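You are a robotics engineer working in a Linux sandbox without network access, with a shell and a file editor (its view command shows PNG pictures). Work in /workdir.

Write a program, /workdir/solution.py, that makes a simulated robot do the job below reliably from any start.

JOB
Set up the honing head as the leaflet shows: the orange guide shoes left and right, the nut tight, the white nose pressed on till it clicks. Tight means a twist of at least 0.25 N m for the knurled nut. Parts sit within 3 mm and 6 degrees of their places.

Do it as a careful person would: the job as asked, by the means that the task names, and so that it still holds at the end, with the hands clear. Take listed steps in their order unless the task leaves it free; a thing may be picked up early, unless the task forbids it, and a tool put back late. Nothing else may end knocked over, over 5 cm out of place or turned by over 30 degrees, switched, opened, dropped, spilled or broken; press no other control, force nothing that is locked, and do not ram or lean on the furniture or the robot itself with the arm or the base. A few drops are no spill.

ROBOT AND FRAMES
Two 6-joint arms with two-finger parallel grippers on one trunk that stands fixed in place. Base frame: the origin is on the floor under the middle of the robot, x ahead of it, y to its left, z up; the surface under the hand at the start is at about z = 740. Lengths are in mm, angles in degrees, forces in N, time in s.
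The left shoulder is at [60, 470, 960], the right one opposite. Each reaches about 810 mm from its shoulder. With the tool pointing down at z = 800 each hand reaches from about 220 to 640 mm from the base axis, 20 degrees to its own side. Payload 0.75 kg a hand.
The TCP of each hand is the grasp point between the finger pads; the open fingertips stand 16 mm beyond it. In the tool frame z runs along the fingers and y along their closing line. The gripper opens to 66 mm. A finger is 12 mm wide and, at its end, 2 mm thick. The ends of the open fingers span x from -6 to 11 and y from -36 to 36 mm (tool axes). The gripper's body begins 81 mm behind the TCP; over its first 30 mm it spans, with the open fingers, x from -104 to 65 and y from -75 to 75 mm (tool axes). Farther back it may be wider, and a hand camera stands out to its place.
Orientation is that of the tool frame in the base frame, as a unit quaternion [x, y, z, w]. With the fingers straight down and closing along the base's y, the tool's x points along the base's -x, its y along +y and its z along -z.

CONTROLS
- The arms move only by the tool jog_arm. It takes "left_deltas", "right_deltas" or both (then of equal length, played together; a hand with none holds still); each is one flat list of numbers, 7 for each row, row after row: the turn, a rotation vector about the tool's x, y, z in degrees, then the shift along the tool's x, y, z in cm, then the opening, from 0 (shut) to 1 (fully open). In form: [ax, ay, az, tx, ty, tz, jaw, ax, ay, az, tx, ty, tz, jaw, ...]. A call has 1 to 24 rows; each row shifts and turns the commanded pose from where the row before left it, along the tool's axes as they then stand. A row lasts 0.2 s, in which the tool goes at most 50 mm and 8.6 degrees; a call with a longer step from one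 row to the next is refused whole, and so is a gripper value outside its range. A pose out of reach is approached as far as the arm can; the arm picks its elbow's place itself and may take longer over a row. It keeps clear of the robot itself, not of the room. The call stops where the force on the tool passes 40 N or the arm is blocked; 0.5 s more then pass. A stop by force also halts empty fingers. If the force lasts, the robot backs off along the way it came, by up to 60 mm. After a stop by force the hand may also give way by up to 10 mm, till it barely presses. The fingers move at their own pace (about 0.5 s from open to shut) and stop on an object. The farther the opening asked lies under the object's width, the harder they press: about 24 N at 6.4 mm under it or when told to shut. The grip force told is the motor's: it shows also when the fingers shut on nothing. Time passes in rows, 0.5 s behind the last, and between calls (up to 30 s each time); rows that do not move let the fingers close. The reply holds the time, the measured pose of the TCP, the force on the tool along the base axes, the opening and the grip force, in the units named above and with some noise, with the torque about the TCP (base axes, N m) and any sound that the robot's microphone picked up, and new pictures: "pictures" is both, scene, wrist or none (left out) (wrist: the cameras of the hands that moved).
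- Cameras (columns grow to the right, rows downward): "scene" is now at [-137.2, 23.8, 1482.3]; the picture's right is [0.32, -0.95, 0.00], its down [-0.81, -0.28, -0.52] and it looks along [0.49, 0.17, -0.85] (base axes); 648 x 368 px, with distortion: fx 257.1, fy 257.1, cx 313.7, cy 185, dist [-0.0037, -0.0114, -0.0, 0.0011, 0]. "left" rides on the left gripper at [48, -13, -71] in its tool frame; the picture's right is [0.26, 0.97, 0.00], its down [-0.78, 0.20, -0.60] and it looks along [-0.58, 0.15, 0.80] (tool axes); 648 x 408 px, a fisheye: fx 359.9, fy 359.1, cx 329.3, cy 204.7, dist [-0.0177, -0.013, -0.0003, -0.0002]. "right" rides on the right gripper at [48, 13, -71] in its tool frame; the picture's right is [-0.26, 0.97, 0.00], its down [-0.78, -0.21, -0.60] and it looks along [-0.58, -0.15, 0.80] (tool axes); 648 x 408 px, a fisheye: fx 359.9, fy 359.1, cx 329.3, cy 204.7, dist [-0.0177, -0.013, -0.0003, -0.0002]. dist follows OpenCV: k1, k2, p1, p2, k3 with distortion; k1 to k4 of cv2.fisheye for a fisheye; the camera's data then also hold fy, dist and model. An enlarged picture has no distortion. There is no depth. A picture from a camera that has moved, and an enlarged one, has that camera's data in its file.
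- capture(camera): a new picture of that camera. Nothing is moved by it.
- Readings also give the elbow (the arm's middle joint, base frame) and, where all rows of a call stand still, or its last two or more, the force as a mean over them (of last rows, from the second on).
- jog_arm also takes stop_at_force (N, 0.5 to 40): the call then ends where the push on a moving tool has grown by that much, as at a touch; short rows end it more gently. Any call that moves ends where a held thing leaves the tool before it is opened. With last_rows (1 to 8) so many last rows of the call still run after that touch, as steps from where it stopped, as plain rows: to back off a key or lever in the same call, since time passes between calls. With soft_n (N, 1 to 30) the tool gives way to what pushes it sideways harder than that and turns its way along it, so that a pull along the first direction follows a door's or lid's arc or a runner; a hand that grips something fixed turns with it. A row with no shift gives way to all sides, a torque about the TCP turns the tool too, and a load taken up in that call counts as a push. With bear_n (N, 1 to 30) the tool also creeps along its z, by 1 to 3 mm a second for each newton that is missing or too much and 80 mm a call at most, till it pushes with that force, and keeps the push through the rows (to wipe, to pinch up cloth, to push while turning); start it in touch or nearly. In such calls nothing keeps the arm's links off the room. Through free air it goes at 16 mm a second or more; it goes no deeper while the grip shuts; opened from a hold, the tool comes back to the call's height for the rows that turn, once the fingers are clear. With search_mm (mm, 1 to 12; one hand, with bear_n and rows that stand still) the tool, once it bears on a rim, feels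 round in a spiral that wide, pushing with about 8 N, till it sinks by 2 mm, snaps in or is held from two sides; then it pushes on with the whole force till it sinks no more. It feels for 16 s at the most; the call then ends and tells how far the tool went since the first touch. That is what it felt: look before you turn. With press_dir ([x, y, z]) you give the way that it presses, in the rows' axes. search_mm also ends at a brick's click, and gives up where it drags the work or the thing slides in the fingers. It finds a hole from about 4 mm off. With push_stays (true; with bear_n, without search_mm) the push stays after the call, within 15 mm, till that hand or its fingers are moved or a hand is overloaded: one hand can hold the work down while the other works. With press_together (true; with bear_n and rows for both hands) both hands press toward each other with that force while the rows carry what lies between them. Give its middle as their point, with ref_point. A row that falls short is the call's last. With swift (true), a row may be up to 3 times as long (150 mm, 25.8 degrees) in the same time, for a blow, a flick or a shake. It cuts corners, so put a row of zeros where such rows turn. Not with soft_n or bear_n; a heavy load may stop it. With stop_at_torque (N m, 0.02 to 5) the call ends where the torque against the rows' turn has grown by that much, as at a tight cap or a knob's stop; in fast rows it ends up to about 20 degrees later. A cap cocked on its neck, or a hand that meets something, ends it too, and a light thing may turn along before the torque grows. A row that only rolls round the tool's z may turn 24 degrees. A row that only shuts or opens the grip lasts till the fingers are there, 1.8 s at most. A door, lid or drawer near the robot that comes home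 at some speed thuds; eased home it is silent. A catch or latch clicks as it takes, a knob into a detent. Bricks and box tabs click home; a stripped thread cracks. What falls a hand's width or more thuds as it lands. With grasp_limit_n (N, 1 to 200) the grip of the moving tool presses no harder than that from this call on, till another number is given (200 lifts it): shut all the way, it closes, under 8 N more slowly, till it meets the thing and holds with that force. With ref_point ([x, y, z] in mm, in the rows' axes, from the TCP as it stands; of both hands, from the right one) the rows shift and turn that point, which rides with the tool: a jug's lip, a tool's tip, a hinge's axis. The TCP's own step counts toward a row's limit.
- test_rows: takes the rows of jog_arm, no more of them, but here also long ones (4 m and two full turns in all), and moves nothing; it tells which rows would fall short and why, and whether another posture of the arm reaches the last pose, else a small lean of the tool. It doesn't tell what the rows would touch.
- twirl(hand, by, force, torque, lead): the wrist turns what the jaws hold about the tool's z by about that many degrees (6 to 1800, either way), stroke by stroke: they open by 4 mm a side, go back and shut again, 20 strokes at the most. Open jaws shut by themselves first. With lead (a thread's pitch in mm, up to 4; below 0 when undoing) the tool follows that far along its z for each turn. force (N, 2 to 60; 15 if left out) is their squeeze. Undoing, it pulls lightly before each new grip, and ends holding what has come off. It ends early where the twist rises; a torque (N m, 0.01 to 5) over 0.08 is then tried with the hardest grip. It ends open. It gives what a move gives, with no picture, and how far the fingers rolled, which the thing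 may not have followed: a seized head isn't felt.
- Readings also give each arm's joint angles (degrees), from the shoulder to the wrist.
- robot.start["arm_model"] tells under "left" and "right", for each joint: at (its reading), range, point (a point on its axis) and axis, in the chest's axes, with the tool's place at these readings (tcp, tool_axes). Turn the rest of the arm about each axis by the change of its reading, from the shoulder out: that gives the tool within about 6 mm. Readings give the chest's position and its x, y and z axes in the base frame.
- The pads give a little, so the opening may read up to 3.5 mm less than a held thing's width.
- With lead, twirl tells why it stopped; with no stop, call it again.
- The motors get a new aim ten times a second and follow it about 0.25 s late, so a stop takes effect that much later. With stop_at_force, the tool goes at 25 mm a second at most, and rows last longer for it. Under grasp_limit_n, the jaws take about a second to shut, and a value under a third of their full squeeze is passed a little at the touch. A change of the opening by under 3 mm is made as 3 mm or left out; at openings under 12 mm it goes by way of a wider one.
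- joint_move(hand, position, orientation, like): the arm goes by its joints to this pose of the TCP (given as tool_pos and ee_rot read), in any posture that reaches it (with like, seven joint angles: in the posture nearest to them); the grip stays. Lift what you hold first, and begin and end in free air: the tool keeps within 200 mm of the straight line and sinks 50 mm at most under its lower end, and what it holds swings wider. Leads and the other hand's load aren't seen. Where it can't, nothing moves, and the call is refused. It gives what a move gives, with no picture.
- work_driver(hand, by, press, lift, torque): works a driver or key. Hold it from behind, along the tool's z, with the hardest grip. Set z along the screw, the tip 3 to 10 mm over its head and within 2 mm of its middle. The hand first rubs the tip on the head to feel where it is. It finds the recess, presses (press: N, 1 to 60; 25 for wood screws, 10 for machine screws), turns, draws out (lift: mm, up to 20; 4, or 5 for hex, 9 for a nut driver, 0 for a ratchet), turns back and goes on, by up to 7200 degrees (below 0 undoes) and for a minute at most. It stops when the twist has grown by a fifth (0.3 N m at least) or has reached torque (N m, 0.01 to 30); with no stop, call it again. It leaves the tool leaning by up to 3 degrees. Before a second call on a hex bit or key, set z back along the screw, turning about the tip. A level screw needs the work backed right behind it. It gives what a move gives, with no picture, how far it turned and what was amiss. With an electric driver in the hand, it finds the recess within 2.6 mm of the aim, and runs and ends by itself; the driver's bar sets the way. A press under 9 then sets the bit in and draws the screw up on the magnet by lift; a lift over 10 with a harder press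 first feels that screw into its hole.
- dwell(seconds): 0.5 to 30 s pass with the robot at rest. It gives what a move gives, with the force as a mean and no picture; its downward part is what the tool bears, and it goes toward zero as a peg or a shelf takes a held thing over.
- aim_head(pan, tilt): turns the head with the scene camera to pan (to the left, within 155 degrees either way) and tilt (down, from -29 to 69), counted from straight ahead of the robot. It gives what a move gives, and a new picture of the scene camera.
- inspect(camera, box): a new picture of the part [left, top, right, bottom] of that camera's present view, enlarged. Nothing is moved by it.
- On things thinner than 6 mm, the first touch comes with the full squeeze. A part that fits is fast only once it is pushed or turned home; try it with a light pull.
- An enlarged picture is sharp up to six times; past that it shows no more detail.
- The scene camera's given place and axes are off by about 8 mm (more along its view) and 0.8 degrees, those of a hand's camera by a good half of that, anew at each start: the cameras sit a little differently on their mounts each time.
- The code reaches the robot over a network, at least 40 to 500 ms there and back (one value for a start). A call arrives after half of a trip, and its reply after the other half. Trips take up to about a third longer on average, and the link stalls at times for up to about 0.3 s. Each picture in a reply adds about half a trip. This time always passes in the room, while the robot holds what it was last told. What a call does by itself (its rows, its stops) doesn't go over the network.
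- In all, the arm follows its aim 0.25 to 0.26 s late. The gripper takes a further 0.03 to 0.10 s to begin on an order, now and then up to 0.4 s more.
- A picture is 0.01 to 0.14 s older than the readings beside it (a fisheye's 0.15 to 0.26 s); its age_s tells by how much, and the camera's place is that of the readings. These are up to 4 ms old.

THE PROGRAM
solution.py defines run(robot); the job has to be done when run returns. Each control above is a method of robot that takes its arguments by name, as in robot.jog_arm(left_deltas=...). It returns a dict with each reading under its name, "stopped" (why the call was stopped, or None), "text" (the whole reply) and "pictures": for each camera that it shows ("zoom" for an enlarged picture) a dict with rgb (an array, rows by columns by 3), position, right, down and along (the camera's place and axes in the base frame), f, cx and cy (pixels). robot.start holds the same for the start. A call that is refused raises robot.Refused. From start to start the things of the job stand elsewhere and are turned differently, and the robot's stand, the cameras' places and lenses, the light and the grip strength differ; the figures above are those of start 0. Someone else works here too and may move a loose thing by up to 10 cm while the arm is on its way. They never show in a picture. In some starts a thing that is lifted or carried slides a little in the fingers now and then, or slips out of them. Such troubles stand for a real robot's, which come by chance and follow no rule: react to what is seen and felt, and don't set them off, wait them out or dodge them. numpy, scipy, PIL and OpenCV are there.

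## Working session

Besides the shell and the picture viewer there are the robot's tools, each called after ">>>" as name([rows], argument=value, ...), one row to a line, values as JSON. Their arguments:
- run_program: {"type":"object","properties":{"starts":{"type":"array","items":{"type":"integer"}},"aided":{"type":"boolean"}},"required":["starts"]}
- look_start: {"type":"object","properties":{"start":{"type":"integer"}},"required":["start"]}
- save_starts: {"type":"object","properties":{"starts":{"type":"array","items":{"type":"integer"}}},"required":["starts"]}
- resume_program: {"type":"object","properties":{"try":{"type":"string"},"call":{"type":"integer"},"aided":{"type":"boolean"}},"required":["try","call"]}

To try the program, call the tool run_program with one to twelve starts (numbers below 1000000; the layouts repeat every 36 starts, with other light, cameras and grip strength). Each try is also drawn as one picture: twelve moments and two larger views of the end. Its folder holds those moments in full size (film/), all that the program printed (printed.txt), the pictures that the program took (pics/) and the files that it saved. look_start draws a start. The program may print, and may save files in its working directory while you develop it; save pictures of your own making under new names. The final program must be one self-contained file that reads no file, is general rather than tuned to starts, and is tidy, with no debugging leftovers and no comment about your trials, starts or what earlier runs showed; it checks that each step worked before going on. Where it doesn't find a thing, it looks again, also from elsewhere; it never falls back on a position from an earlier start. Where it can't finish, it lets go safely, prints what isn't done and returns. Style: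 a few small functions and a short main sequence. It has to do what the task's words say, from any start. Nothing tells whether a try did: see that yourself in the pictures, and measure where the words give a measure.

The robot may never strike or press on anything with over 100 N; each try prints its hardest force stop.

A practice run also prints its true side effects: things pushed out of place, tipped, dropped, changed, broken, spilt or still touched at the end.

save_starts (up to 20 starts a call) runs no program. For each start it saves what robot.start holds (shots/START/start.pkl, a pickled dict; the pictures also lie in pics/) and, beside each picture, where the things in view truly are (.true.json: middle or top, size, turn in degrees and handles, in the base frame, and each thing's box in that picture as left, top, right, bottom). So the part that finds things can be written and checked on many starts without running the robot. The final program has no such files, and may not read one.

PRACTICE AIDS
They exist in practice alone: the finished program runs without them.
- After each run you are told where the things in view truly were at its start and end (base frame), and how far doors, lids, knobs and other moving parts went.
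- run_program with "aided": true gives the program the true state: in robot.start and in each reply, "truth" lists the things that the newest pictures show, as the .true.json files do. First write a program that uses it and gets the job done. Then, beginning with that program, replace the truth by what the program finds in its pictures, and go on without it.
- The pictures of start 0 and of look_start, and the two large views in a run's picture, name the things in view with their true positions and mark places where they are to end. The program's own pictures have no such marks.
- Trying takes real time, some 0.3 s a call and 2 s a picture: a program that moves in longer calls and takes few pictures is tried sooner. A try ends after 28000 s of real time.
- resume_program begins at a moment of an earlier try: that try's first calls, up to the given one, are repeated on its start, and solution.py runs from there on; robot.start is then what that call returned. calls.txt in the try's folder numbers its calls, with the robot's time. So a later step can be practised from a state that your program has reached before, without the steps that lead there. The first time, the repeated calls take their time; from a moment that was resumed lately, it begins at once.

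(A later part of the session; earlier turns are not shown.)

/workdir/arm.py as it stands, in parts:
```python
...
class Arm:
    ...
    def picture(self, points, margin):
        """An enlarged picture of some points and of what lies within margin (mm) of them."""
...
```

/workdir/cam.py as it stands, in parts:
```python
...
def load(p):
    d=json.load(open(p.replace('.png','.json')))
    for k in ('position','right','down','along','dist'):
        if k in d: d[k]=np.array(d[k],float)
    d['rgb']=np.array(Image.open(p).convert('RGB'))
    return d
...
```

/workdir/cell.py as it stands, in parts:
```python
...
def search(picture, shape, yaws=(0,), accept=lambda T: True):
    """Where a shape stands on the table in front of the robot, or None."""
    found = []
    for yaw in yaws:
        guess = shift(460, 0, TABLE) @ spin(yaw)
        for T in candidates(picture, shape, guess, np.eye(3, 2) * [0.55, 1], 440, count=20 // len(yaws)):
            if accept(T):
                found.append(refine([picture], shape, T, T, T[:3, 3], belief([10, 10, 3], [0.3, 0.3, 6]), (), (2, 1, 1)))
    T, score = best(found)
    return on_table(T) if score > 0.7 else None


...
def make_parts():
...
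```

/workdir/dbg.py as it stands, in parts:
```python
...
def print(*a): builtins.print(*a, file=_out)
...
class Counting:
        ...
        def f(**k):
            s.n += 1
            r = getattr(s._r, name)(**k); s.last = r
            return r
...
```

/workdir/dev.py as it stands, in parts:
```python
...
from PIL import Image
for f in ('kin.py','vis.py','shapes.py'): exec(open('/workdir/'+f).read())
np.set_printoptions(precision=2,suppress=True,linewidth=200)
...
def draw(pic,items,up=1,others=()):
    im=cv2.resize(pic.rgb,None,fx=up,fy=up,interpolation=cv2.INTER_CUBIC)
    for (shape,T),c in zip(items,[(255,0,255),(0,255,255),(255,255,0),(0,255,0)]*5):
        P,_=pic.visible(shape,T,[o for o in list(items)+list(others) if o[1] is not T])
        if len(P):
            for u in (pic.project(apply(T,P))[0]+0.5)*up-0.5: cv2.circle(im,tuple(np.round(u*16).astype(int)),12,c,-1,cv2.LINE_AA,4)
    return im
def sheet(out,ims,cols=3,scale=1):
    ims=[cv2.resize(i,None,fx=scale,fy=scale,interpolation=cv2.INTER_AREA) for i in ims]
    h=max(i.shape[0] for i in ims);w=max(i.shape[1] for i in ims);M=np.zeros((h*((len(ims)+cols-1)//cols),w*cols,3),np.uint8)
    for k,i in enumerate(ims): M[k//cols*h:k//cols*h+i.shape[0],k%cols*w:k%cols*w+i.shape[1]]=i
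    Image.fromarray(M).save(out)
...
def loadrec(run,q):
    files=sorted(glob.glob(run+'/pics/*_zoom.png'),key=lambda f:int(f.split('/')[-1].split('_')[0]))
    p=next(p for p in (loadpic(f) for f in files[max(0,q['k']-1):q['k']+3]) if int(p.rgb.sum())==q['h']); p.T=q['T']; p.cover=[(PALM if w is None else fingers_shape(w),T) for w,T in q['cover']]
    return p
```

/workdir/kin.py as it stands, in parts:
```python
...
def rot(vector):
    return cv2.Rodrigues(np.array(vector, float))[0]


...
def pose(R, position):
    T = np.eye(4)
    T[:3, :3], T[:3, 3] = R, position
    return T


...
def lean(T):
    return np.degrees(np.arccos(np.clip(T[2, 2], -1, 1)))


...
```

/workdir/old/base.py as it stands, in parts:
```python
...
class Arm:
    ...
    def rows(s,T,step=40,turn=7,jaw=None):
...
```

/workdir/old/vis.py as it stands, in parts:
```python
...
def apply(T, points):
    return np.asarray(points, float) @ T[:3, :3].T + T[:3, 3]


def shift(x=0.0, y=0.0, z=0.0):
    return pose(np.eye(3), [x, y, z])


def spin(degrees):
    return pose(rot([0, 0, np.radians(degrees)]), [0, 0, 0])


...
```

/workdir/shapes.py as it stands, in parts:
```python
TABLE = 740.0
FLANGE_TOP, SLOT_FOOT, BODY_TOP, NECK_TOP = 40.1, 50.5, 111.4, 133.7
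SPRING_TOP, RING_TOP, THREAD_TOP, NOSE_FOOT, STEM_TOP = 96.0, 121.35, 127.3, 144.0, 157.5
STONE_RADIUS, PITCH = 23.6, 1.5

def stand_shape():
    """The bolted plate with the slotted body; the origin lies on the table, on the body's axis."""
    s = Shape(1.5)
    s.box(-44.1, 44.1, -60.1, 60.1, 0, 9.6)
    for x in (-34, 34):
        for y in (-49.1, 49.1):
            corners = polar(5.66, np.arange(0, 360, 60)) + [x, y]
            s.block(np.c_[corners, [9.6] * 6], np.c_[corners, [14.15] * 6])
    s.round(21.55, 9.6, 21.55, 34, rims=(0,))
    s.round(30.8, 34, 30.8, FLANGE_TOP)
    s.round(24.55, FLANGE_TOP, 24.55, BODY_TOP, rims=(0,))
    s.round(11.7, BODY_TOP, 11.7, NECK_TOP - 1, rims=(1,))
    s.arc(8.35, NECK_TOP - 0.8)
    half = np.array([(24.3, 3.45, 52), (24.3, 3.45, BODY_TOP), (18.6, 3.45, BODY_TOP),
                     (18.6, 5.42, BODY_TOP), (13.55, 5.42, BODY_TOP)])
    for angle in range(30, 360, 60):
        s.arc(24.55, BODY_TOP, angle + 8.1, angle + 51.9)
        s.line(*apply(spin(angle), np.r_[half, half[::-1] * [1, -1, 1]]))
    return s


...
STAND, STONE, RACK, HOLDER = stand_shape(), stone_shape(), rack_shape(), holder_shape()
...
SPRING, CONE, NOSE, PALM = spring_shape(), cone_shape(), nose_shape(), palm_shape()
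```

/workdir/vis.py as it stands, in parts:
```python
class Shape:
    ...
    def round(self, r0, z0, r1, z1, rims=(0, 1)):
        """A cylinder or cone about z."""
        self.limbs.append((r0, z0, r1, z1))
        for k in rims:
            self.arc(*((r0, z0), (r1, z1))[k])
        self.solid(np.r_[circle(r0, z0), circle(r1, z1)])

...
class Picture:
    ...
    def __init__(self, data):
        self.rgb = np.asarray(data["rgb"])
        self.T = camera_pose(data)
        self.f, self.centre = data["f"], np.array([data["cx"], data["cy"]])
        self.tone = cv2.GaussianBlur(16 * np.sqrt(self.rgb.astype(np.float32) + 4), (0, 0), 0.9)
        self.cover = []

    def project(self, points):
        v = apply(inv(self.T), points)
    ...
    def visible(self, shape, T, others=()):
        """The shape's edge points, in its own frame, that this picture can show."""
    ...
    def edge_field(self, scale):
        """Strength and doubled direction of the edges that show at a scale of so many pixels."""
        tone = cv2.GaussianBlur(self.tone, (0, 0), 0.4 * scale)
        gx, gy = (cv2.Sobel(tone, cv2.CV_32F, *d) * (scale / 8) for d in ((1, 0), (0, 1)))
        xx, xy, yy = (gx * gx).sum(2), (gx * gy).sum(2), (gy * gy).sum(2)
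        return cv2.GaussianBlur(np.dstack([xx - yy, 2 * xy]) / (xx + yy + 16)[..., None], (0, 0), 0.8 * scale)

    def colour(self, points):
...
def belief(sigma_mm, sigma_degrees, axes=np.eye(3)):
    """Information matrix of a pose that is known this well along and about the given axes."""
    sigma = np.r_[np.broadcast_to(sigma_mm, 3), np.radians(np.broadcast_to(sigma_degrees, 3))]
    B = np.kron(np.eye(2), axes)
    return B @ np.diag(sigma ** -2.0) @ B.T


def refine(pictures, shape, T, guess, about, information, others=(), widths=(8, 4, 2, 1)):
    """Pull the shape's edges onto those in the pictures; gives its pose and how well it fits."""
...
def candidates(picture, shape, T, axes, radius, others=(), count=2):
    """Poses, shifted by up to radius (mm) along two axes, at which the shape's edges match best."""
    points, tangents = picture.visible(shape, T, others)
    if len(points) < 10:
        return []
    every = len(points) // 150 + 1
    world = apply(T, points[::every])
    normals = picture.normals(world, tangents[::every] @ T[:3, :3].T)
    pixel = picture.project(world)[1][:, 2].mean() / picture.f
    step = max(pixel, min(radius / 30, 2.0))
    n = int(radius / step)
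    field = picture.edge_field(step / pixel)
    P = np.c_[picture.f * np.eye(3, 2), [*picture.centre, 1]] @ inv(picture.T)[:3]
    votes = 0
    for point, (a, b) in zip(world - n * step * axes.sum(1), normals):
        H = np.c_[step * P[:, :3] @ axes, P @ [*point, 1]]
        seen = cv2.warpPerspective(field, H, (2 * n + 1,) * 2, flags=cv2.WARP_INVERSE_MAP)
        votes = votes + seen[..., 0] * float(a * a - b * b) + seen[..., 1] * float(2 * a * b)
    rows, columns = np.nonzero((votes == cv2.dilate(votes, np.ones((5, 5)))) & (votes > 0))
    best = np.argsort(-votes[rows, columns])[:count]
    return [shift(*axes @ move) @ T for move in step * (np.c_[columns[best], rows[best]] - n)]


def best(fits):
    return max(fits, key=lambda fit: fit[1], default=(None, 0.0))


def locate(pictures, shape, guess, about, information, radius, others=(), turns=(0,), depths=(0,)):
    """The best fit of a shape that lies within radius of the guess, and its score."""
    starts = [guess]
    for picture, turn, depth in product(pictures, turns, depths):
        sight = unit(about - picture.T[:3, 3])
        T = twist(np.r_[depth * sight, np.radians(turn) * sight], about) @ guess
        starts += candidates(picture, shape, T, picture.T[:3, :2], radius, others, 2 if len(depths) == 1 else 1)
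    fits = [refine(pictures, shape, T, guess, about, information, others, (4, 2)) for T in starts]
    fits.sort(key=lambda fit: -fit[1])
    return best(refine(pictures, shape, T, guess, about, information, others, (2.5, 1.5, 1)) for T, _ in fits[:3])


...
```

```bash
cd /workdir && python3 - <<'EOF'
s=open('shapes.py').read()
s=s.replace("""FLANGE_TOP, SLOT_FOOT, BODY_TOP, NECK_TOP = 40.1, 50.5, 111.4, 133.7
SPRING_TOP, RING_TOP, THREAD_TOP, NOSE_FOOT, STEM_TOP = 96.0, 121.35, 127.3, 144.0, 157.5
STONE_RADIUS, PITCH = 23.6, 1.5""","""FLANGE_TOP, SLOT_FOOT, BODY_TOP, NECK_TOP = 41.5, 51.7, 111.5, 133.9
SPRING_TOP, RING_TOP, THREAD_TOP, NOSE_FOOT, STEM_TOP = 97.2, 121.4, 127.4, 145.2, 158.7
STONE_RADIUS, PITCH = 23.6, 1.5""")
s=s.replace("s.round(30.8, 34, 30.8, FLANGE_TOP)\n    s.round(24.55, FLANGE_TOP,","s.round(30.8, 34, 30.8, 40.1)\n    s.round(24.55, 40.1,")
open('shapes.py','w').write(s)
s=open('vis.py').read()
s=s.replace("""        self.cover = []

    def project""","""        self.cover, self.fields = [], {}

    def project""")
s=s.replace('''        tone = cv2.GaussianBlur(self.tone, (0, 0), 0.4 * scale)
        gx, gy = (cv2.Sobel(tone, cv2.CV_32F, *d) * (scale / 8) for d in ((1, 0), (0, 1)))
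        xx, xy, yy = (gx * gx).sum(2), (gx * gy).sum(2), (gy * gy).sum(2)
        return cv2.GaussianBlur(np.dstack([xx - yy, 2 * xy]) / (xx + yy + 16)[..., None], (0, 0), 0.8 * scale)
''','''        if scale not in self.fields:
            tone = cv2.GaussianBlur(self.tone, (0, 0), 0.4 * scale)
            gx, gy = (cv2.Sobel(tone, cv2.CV_32F, *d) * (scale / 8) for d in ((1, 0), (0, 1)))
            xx, xy, yy = (gx * gx).sum(2), (gx * gy).sum(2), (gy * gy).sum(2)
            field = np.dstack([xx - yy, 2 * xy]) / (xx + yy + 16)[..., None]
            self.fields[scale] = cv2.GaussianBlur(field, (0, 0), 0.8 * scale)
        return self.fields[scale]
''')
s=s.replace('"""Poses, shifted by up to radius (mm) along two axes, at which the shape\'s edges match best."""','"""Poses, shifted by up to radius (mm) along two axes, at which the shape\'s edges match best, with their votes."""')
s=s.replace("field = picture.edge_field(step / pixel)","field = picture.edge_field(round(4 * step / pixel) / 4)")
s=s.replace("""    return [shift(*axes @ move) @ T for move in step * (np.c_[columns[best], rows[best]] - n)]""",
"""    return [(shift(*axes @ (step * (np.array([column, row]) - n))) @ T, votes[row, column] / len(world))
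            for row, column in zip(rows[best], columns[best])]""")
s=s.replace("    starts = [guess]\n","    starts = [(guess, 0)]\n").replace("(4, 2)) for T in starts]","(4, 2)) for T, _ in starts]")
open('vis.py','w').write(s)
s=open('cell.py').read()
s=s.replace("for T in candidates(picture, shape, guess","for T, _ in candidates(picture, shape, guess")
open('cell.py','w').write(s)
EOF
cat > v/f2.py <<'EOF'
exec(open('/workdir/dev.py').read())
BEARING=-40
exec(open('/workdir/cell.py').read())
import time
def tilt(d): return pose(rot([0,np.radians(d),0]),[0,0,0])
def attitudes(part):
    step=480/part.shape.span
    for slope in np.linspace(0,180,2*int(90/(1.5*step))+3):
        if slope>90.1 and part.shape not in (CONE,NOSE): break
        for yaw in np.linspace(0,360,int(360*np.sin(np.radians(slope))/step)+1,endpoint=False):
            for roll in (0,) if part.round else range(0,360,45):
                yield spin(yaw)@tilt(slope)@spin(roll)
def spot(picture,part,place,radius,others,verbose=False):
    shape=part.shape; found=[]
    t=time.process_time()
    for R in attitudes(part):
        R=R@shift(*-shape.middle)
        height=-apply(R,shape.cloud)[:,2].min()
        eye=picture.T[:3,3]
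        T=shift(*place)@shift(z=height+4)@R
        found+=candidates(picture,shape,T,np.eye(3,2),radius,count=2)
    found.sort(key=lambda f:-f[1])
    t1=time.process_time()
    fits=[]
    for T,v in found[:150]:
        about=apply(T,shape.middle)
        T2,s=refine([picture],shape,T,T,about,part.belief(T,10,10,20),others,(8,4,2))
        fits.append((T2,s,v))
    fits.sort(key=lambda f:-f[1])
    out=[]
    for T,s,v in fits[:30]:
        about=apply(T,shape.middle)
        T,s=refine([picture],shape,T,T,about,part.belief(T,10,10,20),others,(3,2,1.5,1))
        n=len(picture.visible(shape,T,others)[0]); cov=picture.cover; picture.cover=[]; n0=len(picture.visible(shape,T)[0]); picture.cover=cov
        out.append((T,s,v,n,n0))
    out.sort(key=lambda f:-f[1]*np.sqrt(f[3]/max(f[4],1)))
    print(len(found),round(t1-t,1),round(time.process_time()-t1,1),[(round(f[1],2),round(float(f[2]),2),f[3],f[4],apply(f[0],shape.middle).round().tolist(),round(lean(f[0]))) for f in out[:3]])
    return out[0]
if __name__=='__main__':
  parts=make_parts()
  for s in map(int,sys.argv[1:]):
    run=f'runs/026_start{s}'; D=pickle.load(open(run+'/drops.pkl','rb')); ims=[]
    for d in D:
        part=parts[d['k']]
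        others=[(STAND,d['stand']),(RACK,d['rack']),(HOLDER,d['holder'])]+[(p.shape,T) for p,T in zip(parts,d['poses']) if T is not None]
        for j in (0,):
            pic=loadrec(run,d['pics'][j])
            print(s,part.name,end=' ')
            T=spot(pic,part,np.r_[d['at'][:2,3],TABLE],60,others)[0]
            ims.append(draw(pic,[(part.shape,T)],others=others))
    sheet(f'v/s{s}.png',ims,5,0.6)
EOF
(OMP_NUM_THREADS=1 python3 v/f2.py 1 2 > v/o1.txt 2>&1 &) ; OMP_NUM_THREADS=1 python3 v/f2.py 4 7 > v/o2.txt 2>&1; sleep 20; cat v/o1.txt v/o2.txt
```

```text
1 guide shoe 4016 12.8 3.7 [(np.float64(0.78), 0.5, 144, 144, [612.0, -260.0, 764.0], 62), (np.float64(0.78), 0.55, 144, 144, [612.0, -260.0, 764.0], 62), (np.float64(0.78), 0.59, 144, 144, [612.0, -260.0, 764.0], 62)]
1 stone 4016 12.9 3.3 [(np.float64(0.91), 0.46, 51, 55, [537.0, -145.0, 761.0], 97), (np.float64(0.89), 0.4, 67, 86, [546.0, -152.0, 764.0], 78), (np.float64(0.77), 0.43, 135, 135, [550.0, -155.0, 749.0], 4)]
1 stone 4016 12.9 3.4 [(np.float64(0.7), 0.47, 161, 161, [677.0, -26.0, 711.0], 67), (np.float64(0.7), 0.44, 161, 161, [660.0, -24.0, 732.0], 54), (np.float64(0.69), 0.57, 62, 64, [543.0, -143.0, 755.0], 63)]
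1 guide shoe 4016 14.5 3.7 [(np.float64(0.93), 0.46, 124, 124, [412.0, -200.0, 752.0], 89), (np.float64(0.93), 0.61, 124, 124, [412.0, -200.0, 752.0], 91), (np.float64(0.93), 0.59, 124, 124, [412.0, -200.0, 752.0], 91)]
1 spring 296 0.8 3.2 [(np.float64(0.73), 0.35, 491, 500, [611.0, 270.0, 791.0], 30), (np.float64(0.71), 0.26, 489, 500, [611.0, 270.0, 790.0], 29), (np.float64(0.72), 0.32, 449, 500, [613.0, 270.0, 787.0], 30)]
1 feed cone 954 2.5 2.2 [(np.float64(0.82), 0.54, 81, 81, [610.0, 267.0, 795.0], 157), (np.float64(0.81), 0.35, 76, 83, [612.0, 269.0, 782.0], 153), (np.float64(0.76), 0.43, 31, 31, [616.0, 271.0, 762.0], 156)]
1 nose 208 0.5 3.0 [(np.float64(0.89), 0.44, 187, 187, [384.0, -79.0, 754.0], 88), (np.float64(0.89), 0.46, 188, 188, [384.0, -79.0, 754.0], 88), (np.float64(0.89), 0.45, 187, 187, [384.0, -79.0, 754.0], 88)]
1 nut 224 1.0 5.7 [(np.float64(0.8), 0.72, 539, 539, [497.0, -112.0, 746.0], 1), (np.float64(0.8), 0.69, 539, 539, [497.0, -112.0, 746.0], 1), (np.float64(0.8), 0.77, 537, 537, [497.0, -112.0, 746.0], 1)]
2 guide shoe 4016 13.3 3.3 [(np.float64(0.69), 0.48, 113, 122, [603.0, -274.0, 795.0], 37), (np.float64(0.88), 0.39, 81, 145, [593.0, -274.0, 776.0], 3), (np.float64(0.62), 0.42, 136, 155, [608.0, -299.0, 761.0], 47)]
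2 stone 4016 12.5 3.3 [(np.float64(0.67), 0.33, 55, 55, [532.0, -280.0, 772.0], 72), (np.float64(0.93), 0.39, 70, 143, [590.0, -273.0, 778.0], 1), (np.float64(0.65), 0.32, 88, 88, [569.0, -201.0, 775.0], 63)]
2 stone 4016 13.2 3.5 [(np.float64(0.81), 0.36, 126, 144, [593.0, -82.0, 784.0], 30), (np.float64(0.64), 0.41, 134, 141, [591.0, -83.0, 782.0], 39), (np.float64(0.62), 0.35, 142, 142, [602.0, -81.0, 771.0], 86)]
2 guide shoe 4016 14.0 3.7 [(np.float64(0.85), 0.48, 145, 145, [378.0, -203.0, 769.0], 0), (np.float64(0.76), 0.33, 145, 145, [378.0, -204.0, 767.0], 3), (np.float64(0.7), 0.36, 156, 156, [375.0, -179.0, 717.0], 3)]
2 stone 4016 13.6 3.7 [(np.float64(0.87), 0.39, 118, 118, [477.0, -107.0, 745.0], 64), (np.float64(0.86), 0.41, 117, 117, [474.0, -108.0, 751.0], 89), (np.float64(0.86), 0.4, 117, 117, [474.0, -108.0, 751.0], 91)]
2 spring 296 0.8 3.3 [(np.float64(0.71), 0.2, 474, 500, [681.0, 255.0, 755.0], 90), (np.float64(0.71), 0.18, 474, 500, [681.0, 255.0, 755.0], 90), (np.float64(0.68), 0.24, 500, 500, [712.0, 257.0, 718.0], 69)]
2 feed cone 954 2.5 2.8 [(np.float64(0.8), 0.33, 168, 241, [632.0, 204.0, 746.0], 89), (np.float64(0.79), 0.28, 169, 242, [632.0, 204.0, 746.0], 89), (np.float64(0.79), 0.31, 169, 242, [632.0, 204.0, 746.0], 89)]
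2 nose 208 0.5 2.7 [(np.float64(0.87), 0.48, 189, 189, [548.0, -280.0, 755.0], 126), (np.float64(0.87), 0.48, 189, 189, [548.0, -280.0, 755.0], 126), (np.float64(0.87), 0.49, 188, 188, [548.0, -280.0, 755.0], 126)]
2 nut 224 1.0 5.7 [(np.float64(0.81), 0.66, 545, 545, [518.0, -91.0, 745.0], 0), (np.float64(0.8), 0.75, 544, 544, [518.0, -91.0, 745.0], 0), (np.float64(0.8), 0.61, 544, 544, [518.0, -91.0, 745.0], 0)]
4 guide shoe 4016 12.1 3.6 [(np.float64(0.74), 0.54, 77, 143, [597.0, -208.0, 751.0], 73), (np.float64(0.77), 0.58, 64, 143, [596.0, -209.0, 753.0], 76), (np.float64(0.44), 0.54, 156, 159, [602.0, -222.0, 779.0], 41)]
4 stone 4016 11.7 3.5 [(np.float64(0.75), 0.54, 143, 143, [615.0, -137.0, 764.0], 64), (np.float64(0.74), 0.51, 143, 143, [615.0, -137.0, 764.0], 64), (np.float64(0.69), 0.48, 142, 142, [618.0, -136.0, 765.0], 71)]
4 stone 4016 13.1 3.7 [(np.float64(0.73), 0.43, 161, 161, [665.0, -98.0, 718.0], 79), (np.float64(0.7), 0.42, 161, 161, [668.0, -72.0, 709.0], 58), (np.float64(0.68), 0.39, 114, 114, [670.0, -99.0, 712.0], 79)]
4 guide shoe 4016 14.6 3.9 [(np.float64(0.84), 0.43, 145, 145, [381.0, -200.0, 773.0], 1), (np.float64(0.75), 0.38, 146, 146, [382.0, -197.0, 775.0], 9), (np.float64(0.71), 0.37, 145, 145, [387.0, -187.0, 736.0], 12)]
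4 stone 4016 13.7 3.5 [(np.float64(0.8), 0.43, 117, 117, [482.0, -99.0, 758.0], 93), (np.float64(0.8), 0.48, 141, 141, [494.0, -99.0, 741.0], 95), (np.float64(0.78), 0.46, 118, 118, [483.0, -99.0, 758.0], 82)]
4 spring 296 0.8 3.1 [(np.float64(0.74), 0.28, 355, 500, [614.0, 264.0, 779.0], 17), (np.float64(0.75), 0.36, 343, 500, [619.0, 262.0, 778.0], 37), (np.float64(0.79), 0.33, 285, 500, [620.0, 261.0, 773.0], 28)]
4 feed cone 954 2.2 1.9 [(np.float64(0.91), 0.54, 39, 39, [609.0, 260.0, 802.0], 157), (np.float64(0.85), 0.54, 74, 76, [609.0, 259.0, 785.0], 157), (np.float64(0.8), 0.4, 86, 86, [612.0, 260.0, 792.0], 160)]
4 nose 208 0.5 2.8 [(np.float64(0.93), 0.74, 149, 149, [378.0, -151.0, 747.0], 180), (np.float64(0.93), 0.55, 149, 149, [378.0, -151.0, 747.0], 180), (np.float64(0.92), 0.64, 149, 149, [378.0, -151.0, 747.0], 180)]
4 nut 224 0.9 5.5 [(np.float64(0.81), 0.63, 543, 543, [457.0, -132.0, 746.0], 1), (np.float64(0.81), 0.7, 540, 540, [457.0, -132.0, 746.0], 1), (np.float64(0.81), 0.79, 540, 540, [457.0, -132.0, 746.0], 1)]
7 guide shoe 4016 13.1 3.6 [(np.float64(0.52), 0.53, 139, 143, [592.0, -270.0, 788.0], 16), (np.float64(0.5), 0.48, 161, 161, [591.0, -274.0, 797.0], 26), (np.float64(0.64), 0.46, 85, 154, [559.0, -247.0, 764.0], 52)]
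7 stone 4016 13.4 3.4 [(np.float64(0.97), 0.37, 54, 74, [532.0, -220.0, 762.0], 71), (np.float64(0.77), 0.35, 62, 62, [532.0, -183.0, 782.0], 87), (np.float64(0.86), 0.37, 42, 54, [551.0, -217.0, 751.0], 80)]
7 stone 4016 13.9 3.6 [(np.float64(0.84), 0.38, 145, 145, [569.0, -47.0, 760.0], 67), (np.float64(0.84), 0.41, 145, 145, [569.0, -47.0, 760.0], 67), (np.float64(0.65), 0.42, 145, 145, [568.0, -49.0, 761.0], 109)]
7 guide shoe 4016 13.8 3.9 [(np.float64(0.84), 0.32, 145, 145, [379.0, -197.0, 770.0], 0), (np.float64(0.84), 0.48, 145, 145, [379.0, -197.0, 770.0], 0), (np.float64(0.75), 0.39, 143, 143, [384.0, -178.0, 723.0], 10)]
7 stone 4016 14.3 3.7 [(np.float64(0.81), 0.45, 117, 117, [469.0, -103.0, 755.0], 97), (np.float64(0.79), 0.44, 117, 117, [468.0, -103.0, 756.0], 87), (np.float64(0.78), 0.42, 117, 117, [468.0, -103.0, 755.0], 93)]
7 spring 296 0.8 2.6 [(np.float64(0.58), 0.3, 372, 500, [610.0, 305.0, 738.0], 24), (np.float64(0.58), 0.22, 373, 500, [611.0, 305.0, 737.0], 24), (np.float64(0.51), 0.52, 226, 500, [608.0, 272.0, 768.0], 26)]
7 feed cone 954 2.5 2.6 [(np.float64(0.73), 0.33, 180, 220, [607.0, 226.0, 780.0], 1), (np.float64(0.79), 0.3, 170, 243, [614.0, 217.0, 738.0], 87), (np.float64(0.79), 0.28, 169, 242, [615.0, 217.0, 736.0], 87)]
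7 nose 208 0.5 2.8 [(np.float64(0.83), 0.32, 193, 193, [508.0, -144.0, 754.0], 90), (np.float64(0.83), 0.25, 191, 191, [508.0, -144.0, 754.0], 90), (np.float64(0.77), 0.41, 150, 150, [506.0, -144.0, 757.0], 163)]
7 nut 224 0.9 5.5 [(np.float64(0.81), 0.76, 539, 539, [371.0, -15.0, 749.0], 1), (np.float64(0.81), 0.81, 539, 539, [371.0, -15.0, 749.0], 1), (np.float64(0.81), 0.76, 538, 538, [371.0, -15.0, 749.0], 1)]
```

```bash
cd /workdir && ls && wc -l kin.py vis.py shapes.py arm.py cell.py dbg.py e17.py e18.py
```

```text
arm.py
bodyfit.pkl
cam.py
cell.py
ck.py
dbg.py
dev.py
e17.py
e18.py
kin.py
lay.py
m22.py
mk.sh
mont.py
old
pics
plot.py
runs
shapes.py
shots
solution.py
start0
state.py
v
vis.py
   87 kin.py
  306 vis.py
  110 shapes.py
  283 arm.py
  385 cell.py
   93 dbg.py
   93 e17.py
   56 e18.py
 1413 total
```

```bash
cd /workdir && cat kin.py vis.py
```

```text
from functools import cached_property
from itertools import combinations, product

import cv2
import numpy as np
from scipy.spatial import ConvexHull
from scipy.spatial.transform import Rotation


def rot(vector):
    return cv2.Rodrigues(np.array(vector, float))[0]


def rotvec(R):
    return Rotation.from_matrix(R).as_rotvec()


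def ortho(M):
    u, _, v = np.linalg.svd(M)
    return u @ v


def pose(R, position):
    T = np.eye(4)
    T[:3, :3], T[:3, 3] = R, position
    return T


def inv(T):
    return pose(T[:3, :3].T, -T[:3, :3].T @ T[:3, 3])


def apply(T, points):
    return np.asarray(points, float) @ T[:3, :3].T + T[:3, 3]


def shift(x=0.0, y=0.0, z=0.0):
    return pose(np.eye(3), [x, y, z])


def spin(degrees):
    return pose(rot([0, 0, np.radians(degrees)]), [0, 0, 0])


def twist(x, about):
    """The motion that shifts by x[:3] and turns by x[3:] about a point."""
    R = rot(x[3:])
    return pose(R, about + x[:3] - R @ about)


def moved(T, x):
    return twist(x, T[:3, 3]) @ T


def gap(A, B):
    """The shift and turn that take pose A to pose B."""
    return np.r_[B[:3, 3] - A[:3, 3], rotvec(B[:3, :3] @ A[:3, :3].T)]


def polar(r, degrees):
    a = np.radians(degrees)
    return np.c_[r * np.cos(a), r * np.sin(a)]


def circle(r, z):
    return np.c_[polar(r, np.arange(0, 360, 15)), np.full(24, z)]


def heading(v):
    return np.degrees(np.arctan2(v[1], v[0]))


def lean(T):
    return np.degrees(np.arccos(np.clip(T[2, 2], -1, 1)))


def aim(azimuth, tilt, position=(0, 0, 0)):
    """A hand that points down, tilted toward the azimuth, and closes across it."""
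    return shift(*position) @ spin(azimuth) @ pose(rot([0, np.radians(180 - tilt), 0]), [0, 0, 0])


def size(v):
    return np.linalg.norm(v)


def unit(v):
    return v / np.maximum(np.linalg.norm(v, axis=-1, keepdims=True), 1e-9)


class Shape:
    """A thing's sharp edges, round outlines and convex solids, in its own frame."""

    def __init__(self, spacing=1.0):
        self.spacing = spacing
        self.points, self.tangents = np.zeros((0, 3)), np.zeros((0, 3))
        self.limbs, self.wires, self.solids = [], [], []

    def count(self, length):
        """How many points stand for a straight edge; long edges get fewer for their length."""
        return int(np.sqrt(8 * length) / self.spacing + 1.37)

    def line(self, *corners):
        corners = np.array(corners, float)
        for a, b in zip(corners, corners[1:]):
            length = np.linalg.norm(b - a)
            n = self.count(length)
            self.points = np.r_[self.points, a + np.outer((np.arange(n) + 0.5) / n, b - a)]
            self.tangents = np.r_[self.tangents, np.tile((b - a) / length, (n, 1))]

    def arc(self, r, z, start=0, end=360):
        n = max(2, int(np.radians(end - start) * r / self.spacing + 0.37))
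        a = start + (np.arange(n) + 0.5) / n * (end - start)
        self.points = np.r_[self.points, np.c_[polar(r, a), np.full(n, z)]]
        self.tangents = np.r_[self.tangents, np.c_[polar(1, a + 90), np.zeros(n)]]

    def solid(self, corners):
        faces = ConvexHull(corners).equations
        self.solids.append(faces[np.unique(faces.round(3), axis=0, return_index=True)[1]])

    def block(self, lower, upper, edges=True):
        """A convex solid between two outlines with matching corners."""
        self.solid(np.r_[lower, upper])
        if edges:
            self.line(*lower, lower[0])
            self.line(*upper, upper[0])
            for a, b in zip(lower, upper):
                self.line(a, b)

    def box(self, x0, x1, y0, y1, z0, z1, edges=True):
        self.block(*[[(x0, y0, z), (x1, y0, z), (x1, y1, z), (x0, y1, z)] for z in (z0, z1)], edges)

    def soft_box(self, x0, x1, y0, y1, z0, z1, r):
        """A box whose edges are rounded to the radius r."""
        corners = np.array(list(product((x0 + r, x1 - r), (y0 + r, y1 - r), (z0 + r, z1 - r))))
        for a, b in combinations(corners, 2):
            if (a != b).sum() == 1:
                outward = np.sign(a - corners.mean(0)) * (a == b)
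                self.wires.append((np.linspace(a, b, self.count(size(b - a))), r, outward))
        ways = unit(np.array([way for way in product((-1, 0, 1), repeat=3) if 0 < np.abs(way).sum() < 3]))
        self.solids.append(np.c_[ways, -(corners @ ways.T).max(0) - 0.95 * r])

    def round(self, r0, z0, r1, z1, rims=(0, 1)):
        """A cylinder or cone about z."""
        self.limbs.append((r0, z0, r1, z1))
        for k in rims:
            self.arc(*((r0, z0), (r1, z1))[k])
        self.solid(np.r_[circle(r0, z0), circle(r1, z1)])

    def ring(self, *profile):
        """A convex profile of (r, z), turned about z; its first side is the outer wall."""
        self.limbs.append((*profile[0], *profile[1]))
        inner = min(r for r, _ in profile)
        for r, z in profile:
            self.arc(r, z)
        for a in np.arange(0, 360, 20)[:, None] + [0, 10, 20]:
            self.solid(np.vstack([np.c_[polar(r * (1.012 if r < inner + 2 else 1), a), [z] * 3] for r, z in profile]))

    def edges(self, eye):
        """Points and directions of all edges, with the outlines as seen from eye."""
        points, tangents = [self.points], [self.tangents]
        for r0, z0, r1, z1 in self.limbs:
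            r = r0 + (r1 - r0) * (eye[2] - z0) / (z1 - z0)
            c = r / max(np.hypot(*eye[:2]), 1e-6)
            n = self.count(z1 - z0)
            for side in (-1, 1) if abs(c) < 1 else ():
                u = polar(1, np.degrees(np.arctan2(eye[1], eye[0]) + side * np.arccos(c)))[0]
                a, b = np.r_[r0 * u, z0], np.r_[r1 * u, z1]
                points.append(a + np.outer((np.arange(n) + 0.5) / n, b - a))
                tangents.append(np.tile((b - a) / np.linalg.norm(b - a), (n, 1)))
        for middle, radius, outward in self.wires:
            along = unit(np.gradient(middle, axis=0))
            across = unit(np.cross(along, middle - eye))
            for way in (across, -across):
                keep = (way * outward > -1e-3).all(1)
                points.append((middle + radius * way)[keep])
                tangents.append(along[keep])
        return np.vstack(points), np.vstack(tangents)

    @cached_property
    def cloud(self):
        return np.vstack([self.edges(np.array([500.0, 200, 500]))[0], *[wire[0] for wire in self.wires]])

    @cached_property
    def middle(self):
        return (self.cloud.min(0) + self.cloud.max(0)) / 2

    @cached_property
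    def height(self):
        return self.cloud[:, 2].max()

    @cached_property
    def span(self):
        return np.ptp(self.cloud, axis=0).max()

    def distance(self, points):
        """About how far the nearest of some points is from this shape."""
        return min([(points @ faces[:, :3].T + faces[:, 3]).max(1).min() for faces in self.solids] or [np.inf])

    def hides(self, eye, points, margin):
        """Which points lie behind this shape, grown by margin."""
        hidden = np.zeros(len(points), bool)
        for faces in self.solids:
            at_eye = faces[:, :3] @ eye + faces[:, 3] - margin
            rate = (points - eye) @ faces[:, :3].T
            t = -at_eye / np.where(np.abs(rate) < 1e-9, 1e-9, rate)
            enter = np.where(rate < -1e-9, t, 0).max(1)
            hidden |= enter < np.minimum(np.where(rate < -1e-9, 1, t).min(1), 1)
        return hidden


class Assembly(Shape):
    """Several shapes, each at its pose."""

    def __init__(self, members):
        super().__init__()
        self.members = members

    def edges(self, eye):
        seen = [(*shape.edges(apply(inv(T), eye)), T) for shape, T in self.members]
        return np.vstack([apply(T, p) for p, _, T in seen]), np.vstack([t @ T[:3, :3].T for _, t, T in seen])

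    def hides(self, eye, points, margin):
        return np.any([shape.hides(apply(inv(T), eye), apply(inv(T), points), margin)
                       for shape, T in self.members], axis=0)


def camera_pose(data):
    return pose(ortho(np.c_[data["right"], data["down"], data["along"]]), data["position"])


class Picture:
    """An enlarged picture; T is its camera's pose and cover what may hide things in it."""

    def __init__(self, data):
        self.rgb = np.asarray(data["rgb"])
        self.T = camera_pose(data)
        self.f, self.centre = data["f"], np.array([data["cx"], data["cy"]])
        self.tone = cv2.GaussianBlur(16 * np.sqrt(self.rgb.astype(np.float32) + 4), (0, 0), 0.9)
        self.cover, self.fields = [], {}

    def project(self, points):
        v = apply(inv(self.T), points)
        return self.centre + self.f * v[:, :2] / np.maximum(v[:, 2:], 1), v

    def ray(self, pixel):
        return self.T[:3, :3] @ np.r_[(pixel - self.centre) / self.f, 1]

    def inside(self, pixels, border=3):
        return ((pixels > border) & (pixels < np.array(self.rgb.shape[1::-1]) - 1 - border)).all(1)

    def normals(self, points, tangents):
        along = self.project(points + 0.1 * tangents)[0] - self.project(points)[0]
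        length = np.linalg.norm(along, axis=1, keepdims=True)
        return along[:, ::-1] * [1, -1] / np.maximum(length, 1e-9)

    def visible(self, shape, T, others=()):
        """The shape's edge points, in its own frame, that this picture can show."""
        eye = self.T[:3, 3]
        points, tangents = shape.edges(apply(inv(T), eye))
        world = apply(T, points)
        keep = self.inside(self.project(world)[0]) & ~shape.hides(apply(inv(T), eye), points, -0.12)
        for other, at in [*self.cover, *others]:
            keep[keep] = ~other.hides(apply(inv(at), eye), apply(inv(at), world[keep]), 0.3)
        return points[keep], tangents[keep]

    def edge_field(self, scale):
        """Strength and doubled direction of the edges that show at a scale of so many pixels."""
        if scale not in self.fields:
            tone = cv2.GaussianBlur(self.tone, (0, 0), 0.4 * scale)
            gx, gy = (cv2.Sobel(tone, cv2.CV_32F, *d) * (scale / 8) for d in ((1, 0), (0, 1)))
            xx, xy, yy = (gx * gx).sum(2), (gx * gy).sum(2), (gy * gy).sum(2)
            field = np.dstack([xx - yy, 2 * xy]) / (xx + yy + 16)[..., None]
            self.fields[scale] = cv2.GaussianBlur(field, (0, 0), 0.8 * scale)
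        return self.fields[scale]

    def colour(self, points):
        """The colour at some points, as a multiple of the table's."""
        pixels = self.project(points)[0]
        u, v = pixels[self.inside(pixels)].round().astype(int).T
        table = np.median(self.rgb[::4, ::4], axis=(0, 1))
        return (np.median(self.rgb[v, u], axis=0) + 4) / (table + 4) if len(u) else np.ones(3)

    def steps(self, pixels, normals, reach, count=5):
        """Offsets and strengths of the clearest steps of colour across each edge point."""
        offsets = np.arange(-reach - 1, reach + 2)
        profile = 0
        for side in (-2, 0, 2):
            at = (pixels + side * normals[:, ::-1] * [1, -1])[:, None] + offsets[:, None] * normals[:, None]
            profile = profile + cv2.remap(self.tone, at.astype(np.float32), None, cv2.INTER_LINEAR,
                                          borderMode=cv2.BORDER_REPLICATE)
        slope = np.linalg.norm(profile[:, 2:] - profile[:, :-2], axis=2) / 6
        a, b, c = slope[:, :-2], slope[:, 1:-1], slope[:, 2:]
        peak = np.where((b > a) & (b >= c), b, 0)
        where = offsets[2:-2] + np.clip(0.5 * (a - c) / np.minimum(a - 2 * b + c, -1e-6), -0.5, 0.5)
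        best = np.argsort(-peak, axis=1)[:, :count]
        peak = np.take_along_axis(peak, best, 1) ** 2
        return np.take_along_axis(where, best, 1), peak / (peak + 9)


def belief(sigma_mm, sigma_degrees, axes=np.eye(3)):
    """Information matrix of a pose that is known this well along and about the given axes."""
    sigma = np.r_[np.broadcast_to(sigma_mm, 3), np.radians(np.broadcast_to(sigma_degrees, 3))]
    B = np.kron(np.eye(2), axes)
    return B @ np.diag(sigma ** -2.0) @ B.T


def refine(pictures, shape, T, guess, about, information, others=(), widths=(8, 4, 2, 1)):
    """Pull the shape's edges onto those in the pictures; gives its pose and how well it fits."""
    local = apply(inv(guess), about)
    score = 0.0
    for width in widths:
        seen = []
        for picture in pictures:
            points, tangents = picture.visible(shape, T, others)
            if len(points) > 5:
                pixels = picture.project(apply(T, points))[0]
                normals = picture.normals(apply(T, points), tangents @ T[:3, :3].T)
                where, strength = picture.steps(pixels, normals, int(2.5 * width) + 4)
                seen.append((picture, points, normals, (pixels * normals).sum(1)[:, None] + where, strength))
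        if not seen:
            return T, 0.0
        for _ in range(6):
            centre = apply(T, local)
            H = information.copy()
            g = information @ np.r_[about - centre, rotvec(guess[:3, :3] @ T[:3, :3].T)]
            matches = []
            for picture, points, normals, where, strength in seen:
                world = apply(T, points)
                pixels, v = picture.project(world)
                miss = where - (pixels * normals).sum(1)[:, None]
                like = strength * np.exp(-0.5 * (miss / width) ** 2)
                share = like / (like.sum(1, keepdims=True) + 0.15)
                slope = np.c_[normals, -(normals * v[:, :2]).sum(1) / v[:, 2]] * picture.f / v[:, 2:]
                slope = slope @ picture.T[:3, :3].T
                J = np.c_[slope, np.cross(world - centre, slope)]
                weight = min(1, 100 / len(points)) / width ** 2
                H += weight * (J.T * share.sum(1)) @ J
                g += weight * J.T @ (share * miss).sum(1)
                matches.append((strength * np.exp(-0.5 * (miss / 1.5) ** 2)).max(1))
            T = twist(np.linalg.solve(H, g), centre) @ T
        score = np.concatenate(matches).mean()
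    return T, score


def candidates(picture, shape, T, axes, radius, others=(), count=2):
    """Poses, shifted by up to radius (mm) along two axes, at which the shape's edges match best, with their votes."""
    points, tangents = picture.visible(shape, T, others)
    if len(points) < 10:
        return []
    every = len(points) // 150 + 1
    world = apply(T, points[::every])
    normals = picture.normals(world, tangents[::every] @ T[:3, :3].T)
    pixel = picture.project(world)[1][:, 2].mean() / picture.f
    step = max(pixel, min(radius / 30, 2.0))
    n = int(radius / step)
    field = picture.edge_field(round(4 * step / pixel) / 4)
    P = np.c_[picture.f * np.eye(3, 2), [*picture.centre, 1]] @ inv(picture.T)[:3]
    votes = 0
    for point, (a, b) in zip(world - n * step * axes.sum(1), normals):
        H = np.c_[step * P[:, :3] @ axes, P @ [*point, 1]]
        seen = cv2.warpPerspective(field, H, (2 * n + 1,) * 2, flags=cv2.WARP_INVERSE_MAP)
        votes = votes + seen[..., 0] * float(a * a - b * b) + seen[..., 1] * float(2 * a * b)
    rows, columns = np.nonzero((votes == cv2.dilate(votes, np.ones((5, 5)))) & (votes > 0))
    best = np.argsort(-votes[rows, columns])[:count]
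    return [(shift(*axes @ (step * (np.array([column, row]) - n))) @ T, votes[row, column] / len(world))
            for row, column in zip(rows[best], columns[best])]


def best(fits):
    return max(fits, key=lambda fit: fit[1], default=(None, 0.0))


def locate(pictures, shape, guess, about, information, radius, others=(), turns=(0,), depths=(0,)):
    """The best fit of a shape that lies within radius of the guess, and its score."""
    starts = [(guess, 0)]
    for picture, turn, depth in product(pictures, turns, depths):
        sight = unit(about - picture.T[:3, 3])
        T = twist(np.r_[depth * sight, np.radians(turn) * sight], about) @ guess
        starts += candidates(picture, shape, T, picture.T[:3, :2], radius, others, 2 if len(depths) == 1 else 1)
    fits = [refine(pictures, shape, T, guess, about, information, others, (4, 2)) for T, _ in starts]
    fits.sort(key=lambda fit: -fit[1])
    return best(refine(pictures, shape, T, guess, about, information, others, (2.5, 1.5, 1)) for T, _ in fits[:3])


def fuse(fits, point):
    """The pose that agrees best with those seen from several cameras, each unsure of depth."""
    first, H, g = fits[0][1], np.zeros((6, 6)), np.zeros(6)
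    for picture, T in fits:
        sight = unit(apply(T, point) - picture.T[:3, 3])
        weight = belief([2, 0.35, 0.35], [0.7, 2, 2], np.linalg.svd(sight[:, None])[0])
        H += weight
        g += weight @ gap(first @ shift(*point), T @ shift(*point))
    return twist(np.linalg.solve(H, g), apply(first, point)) @ first
```

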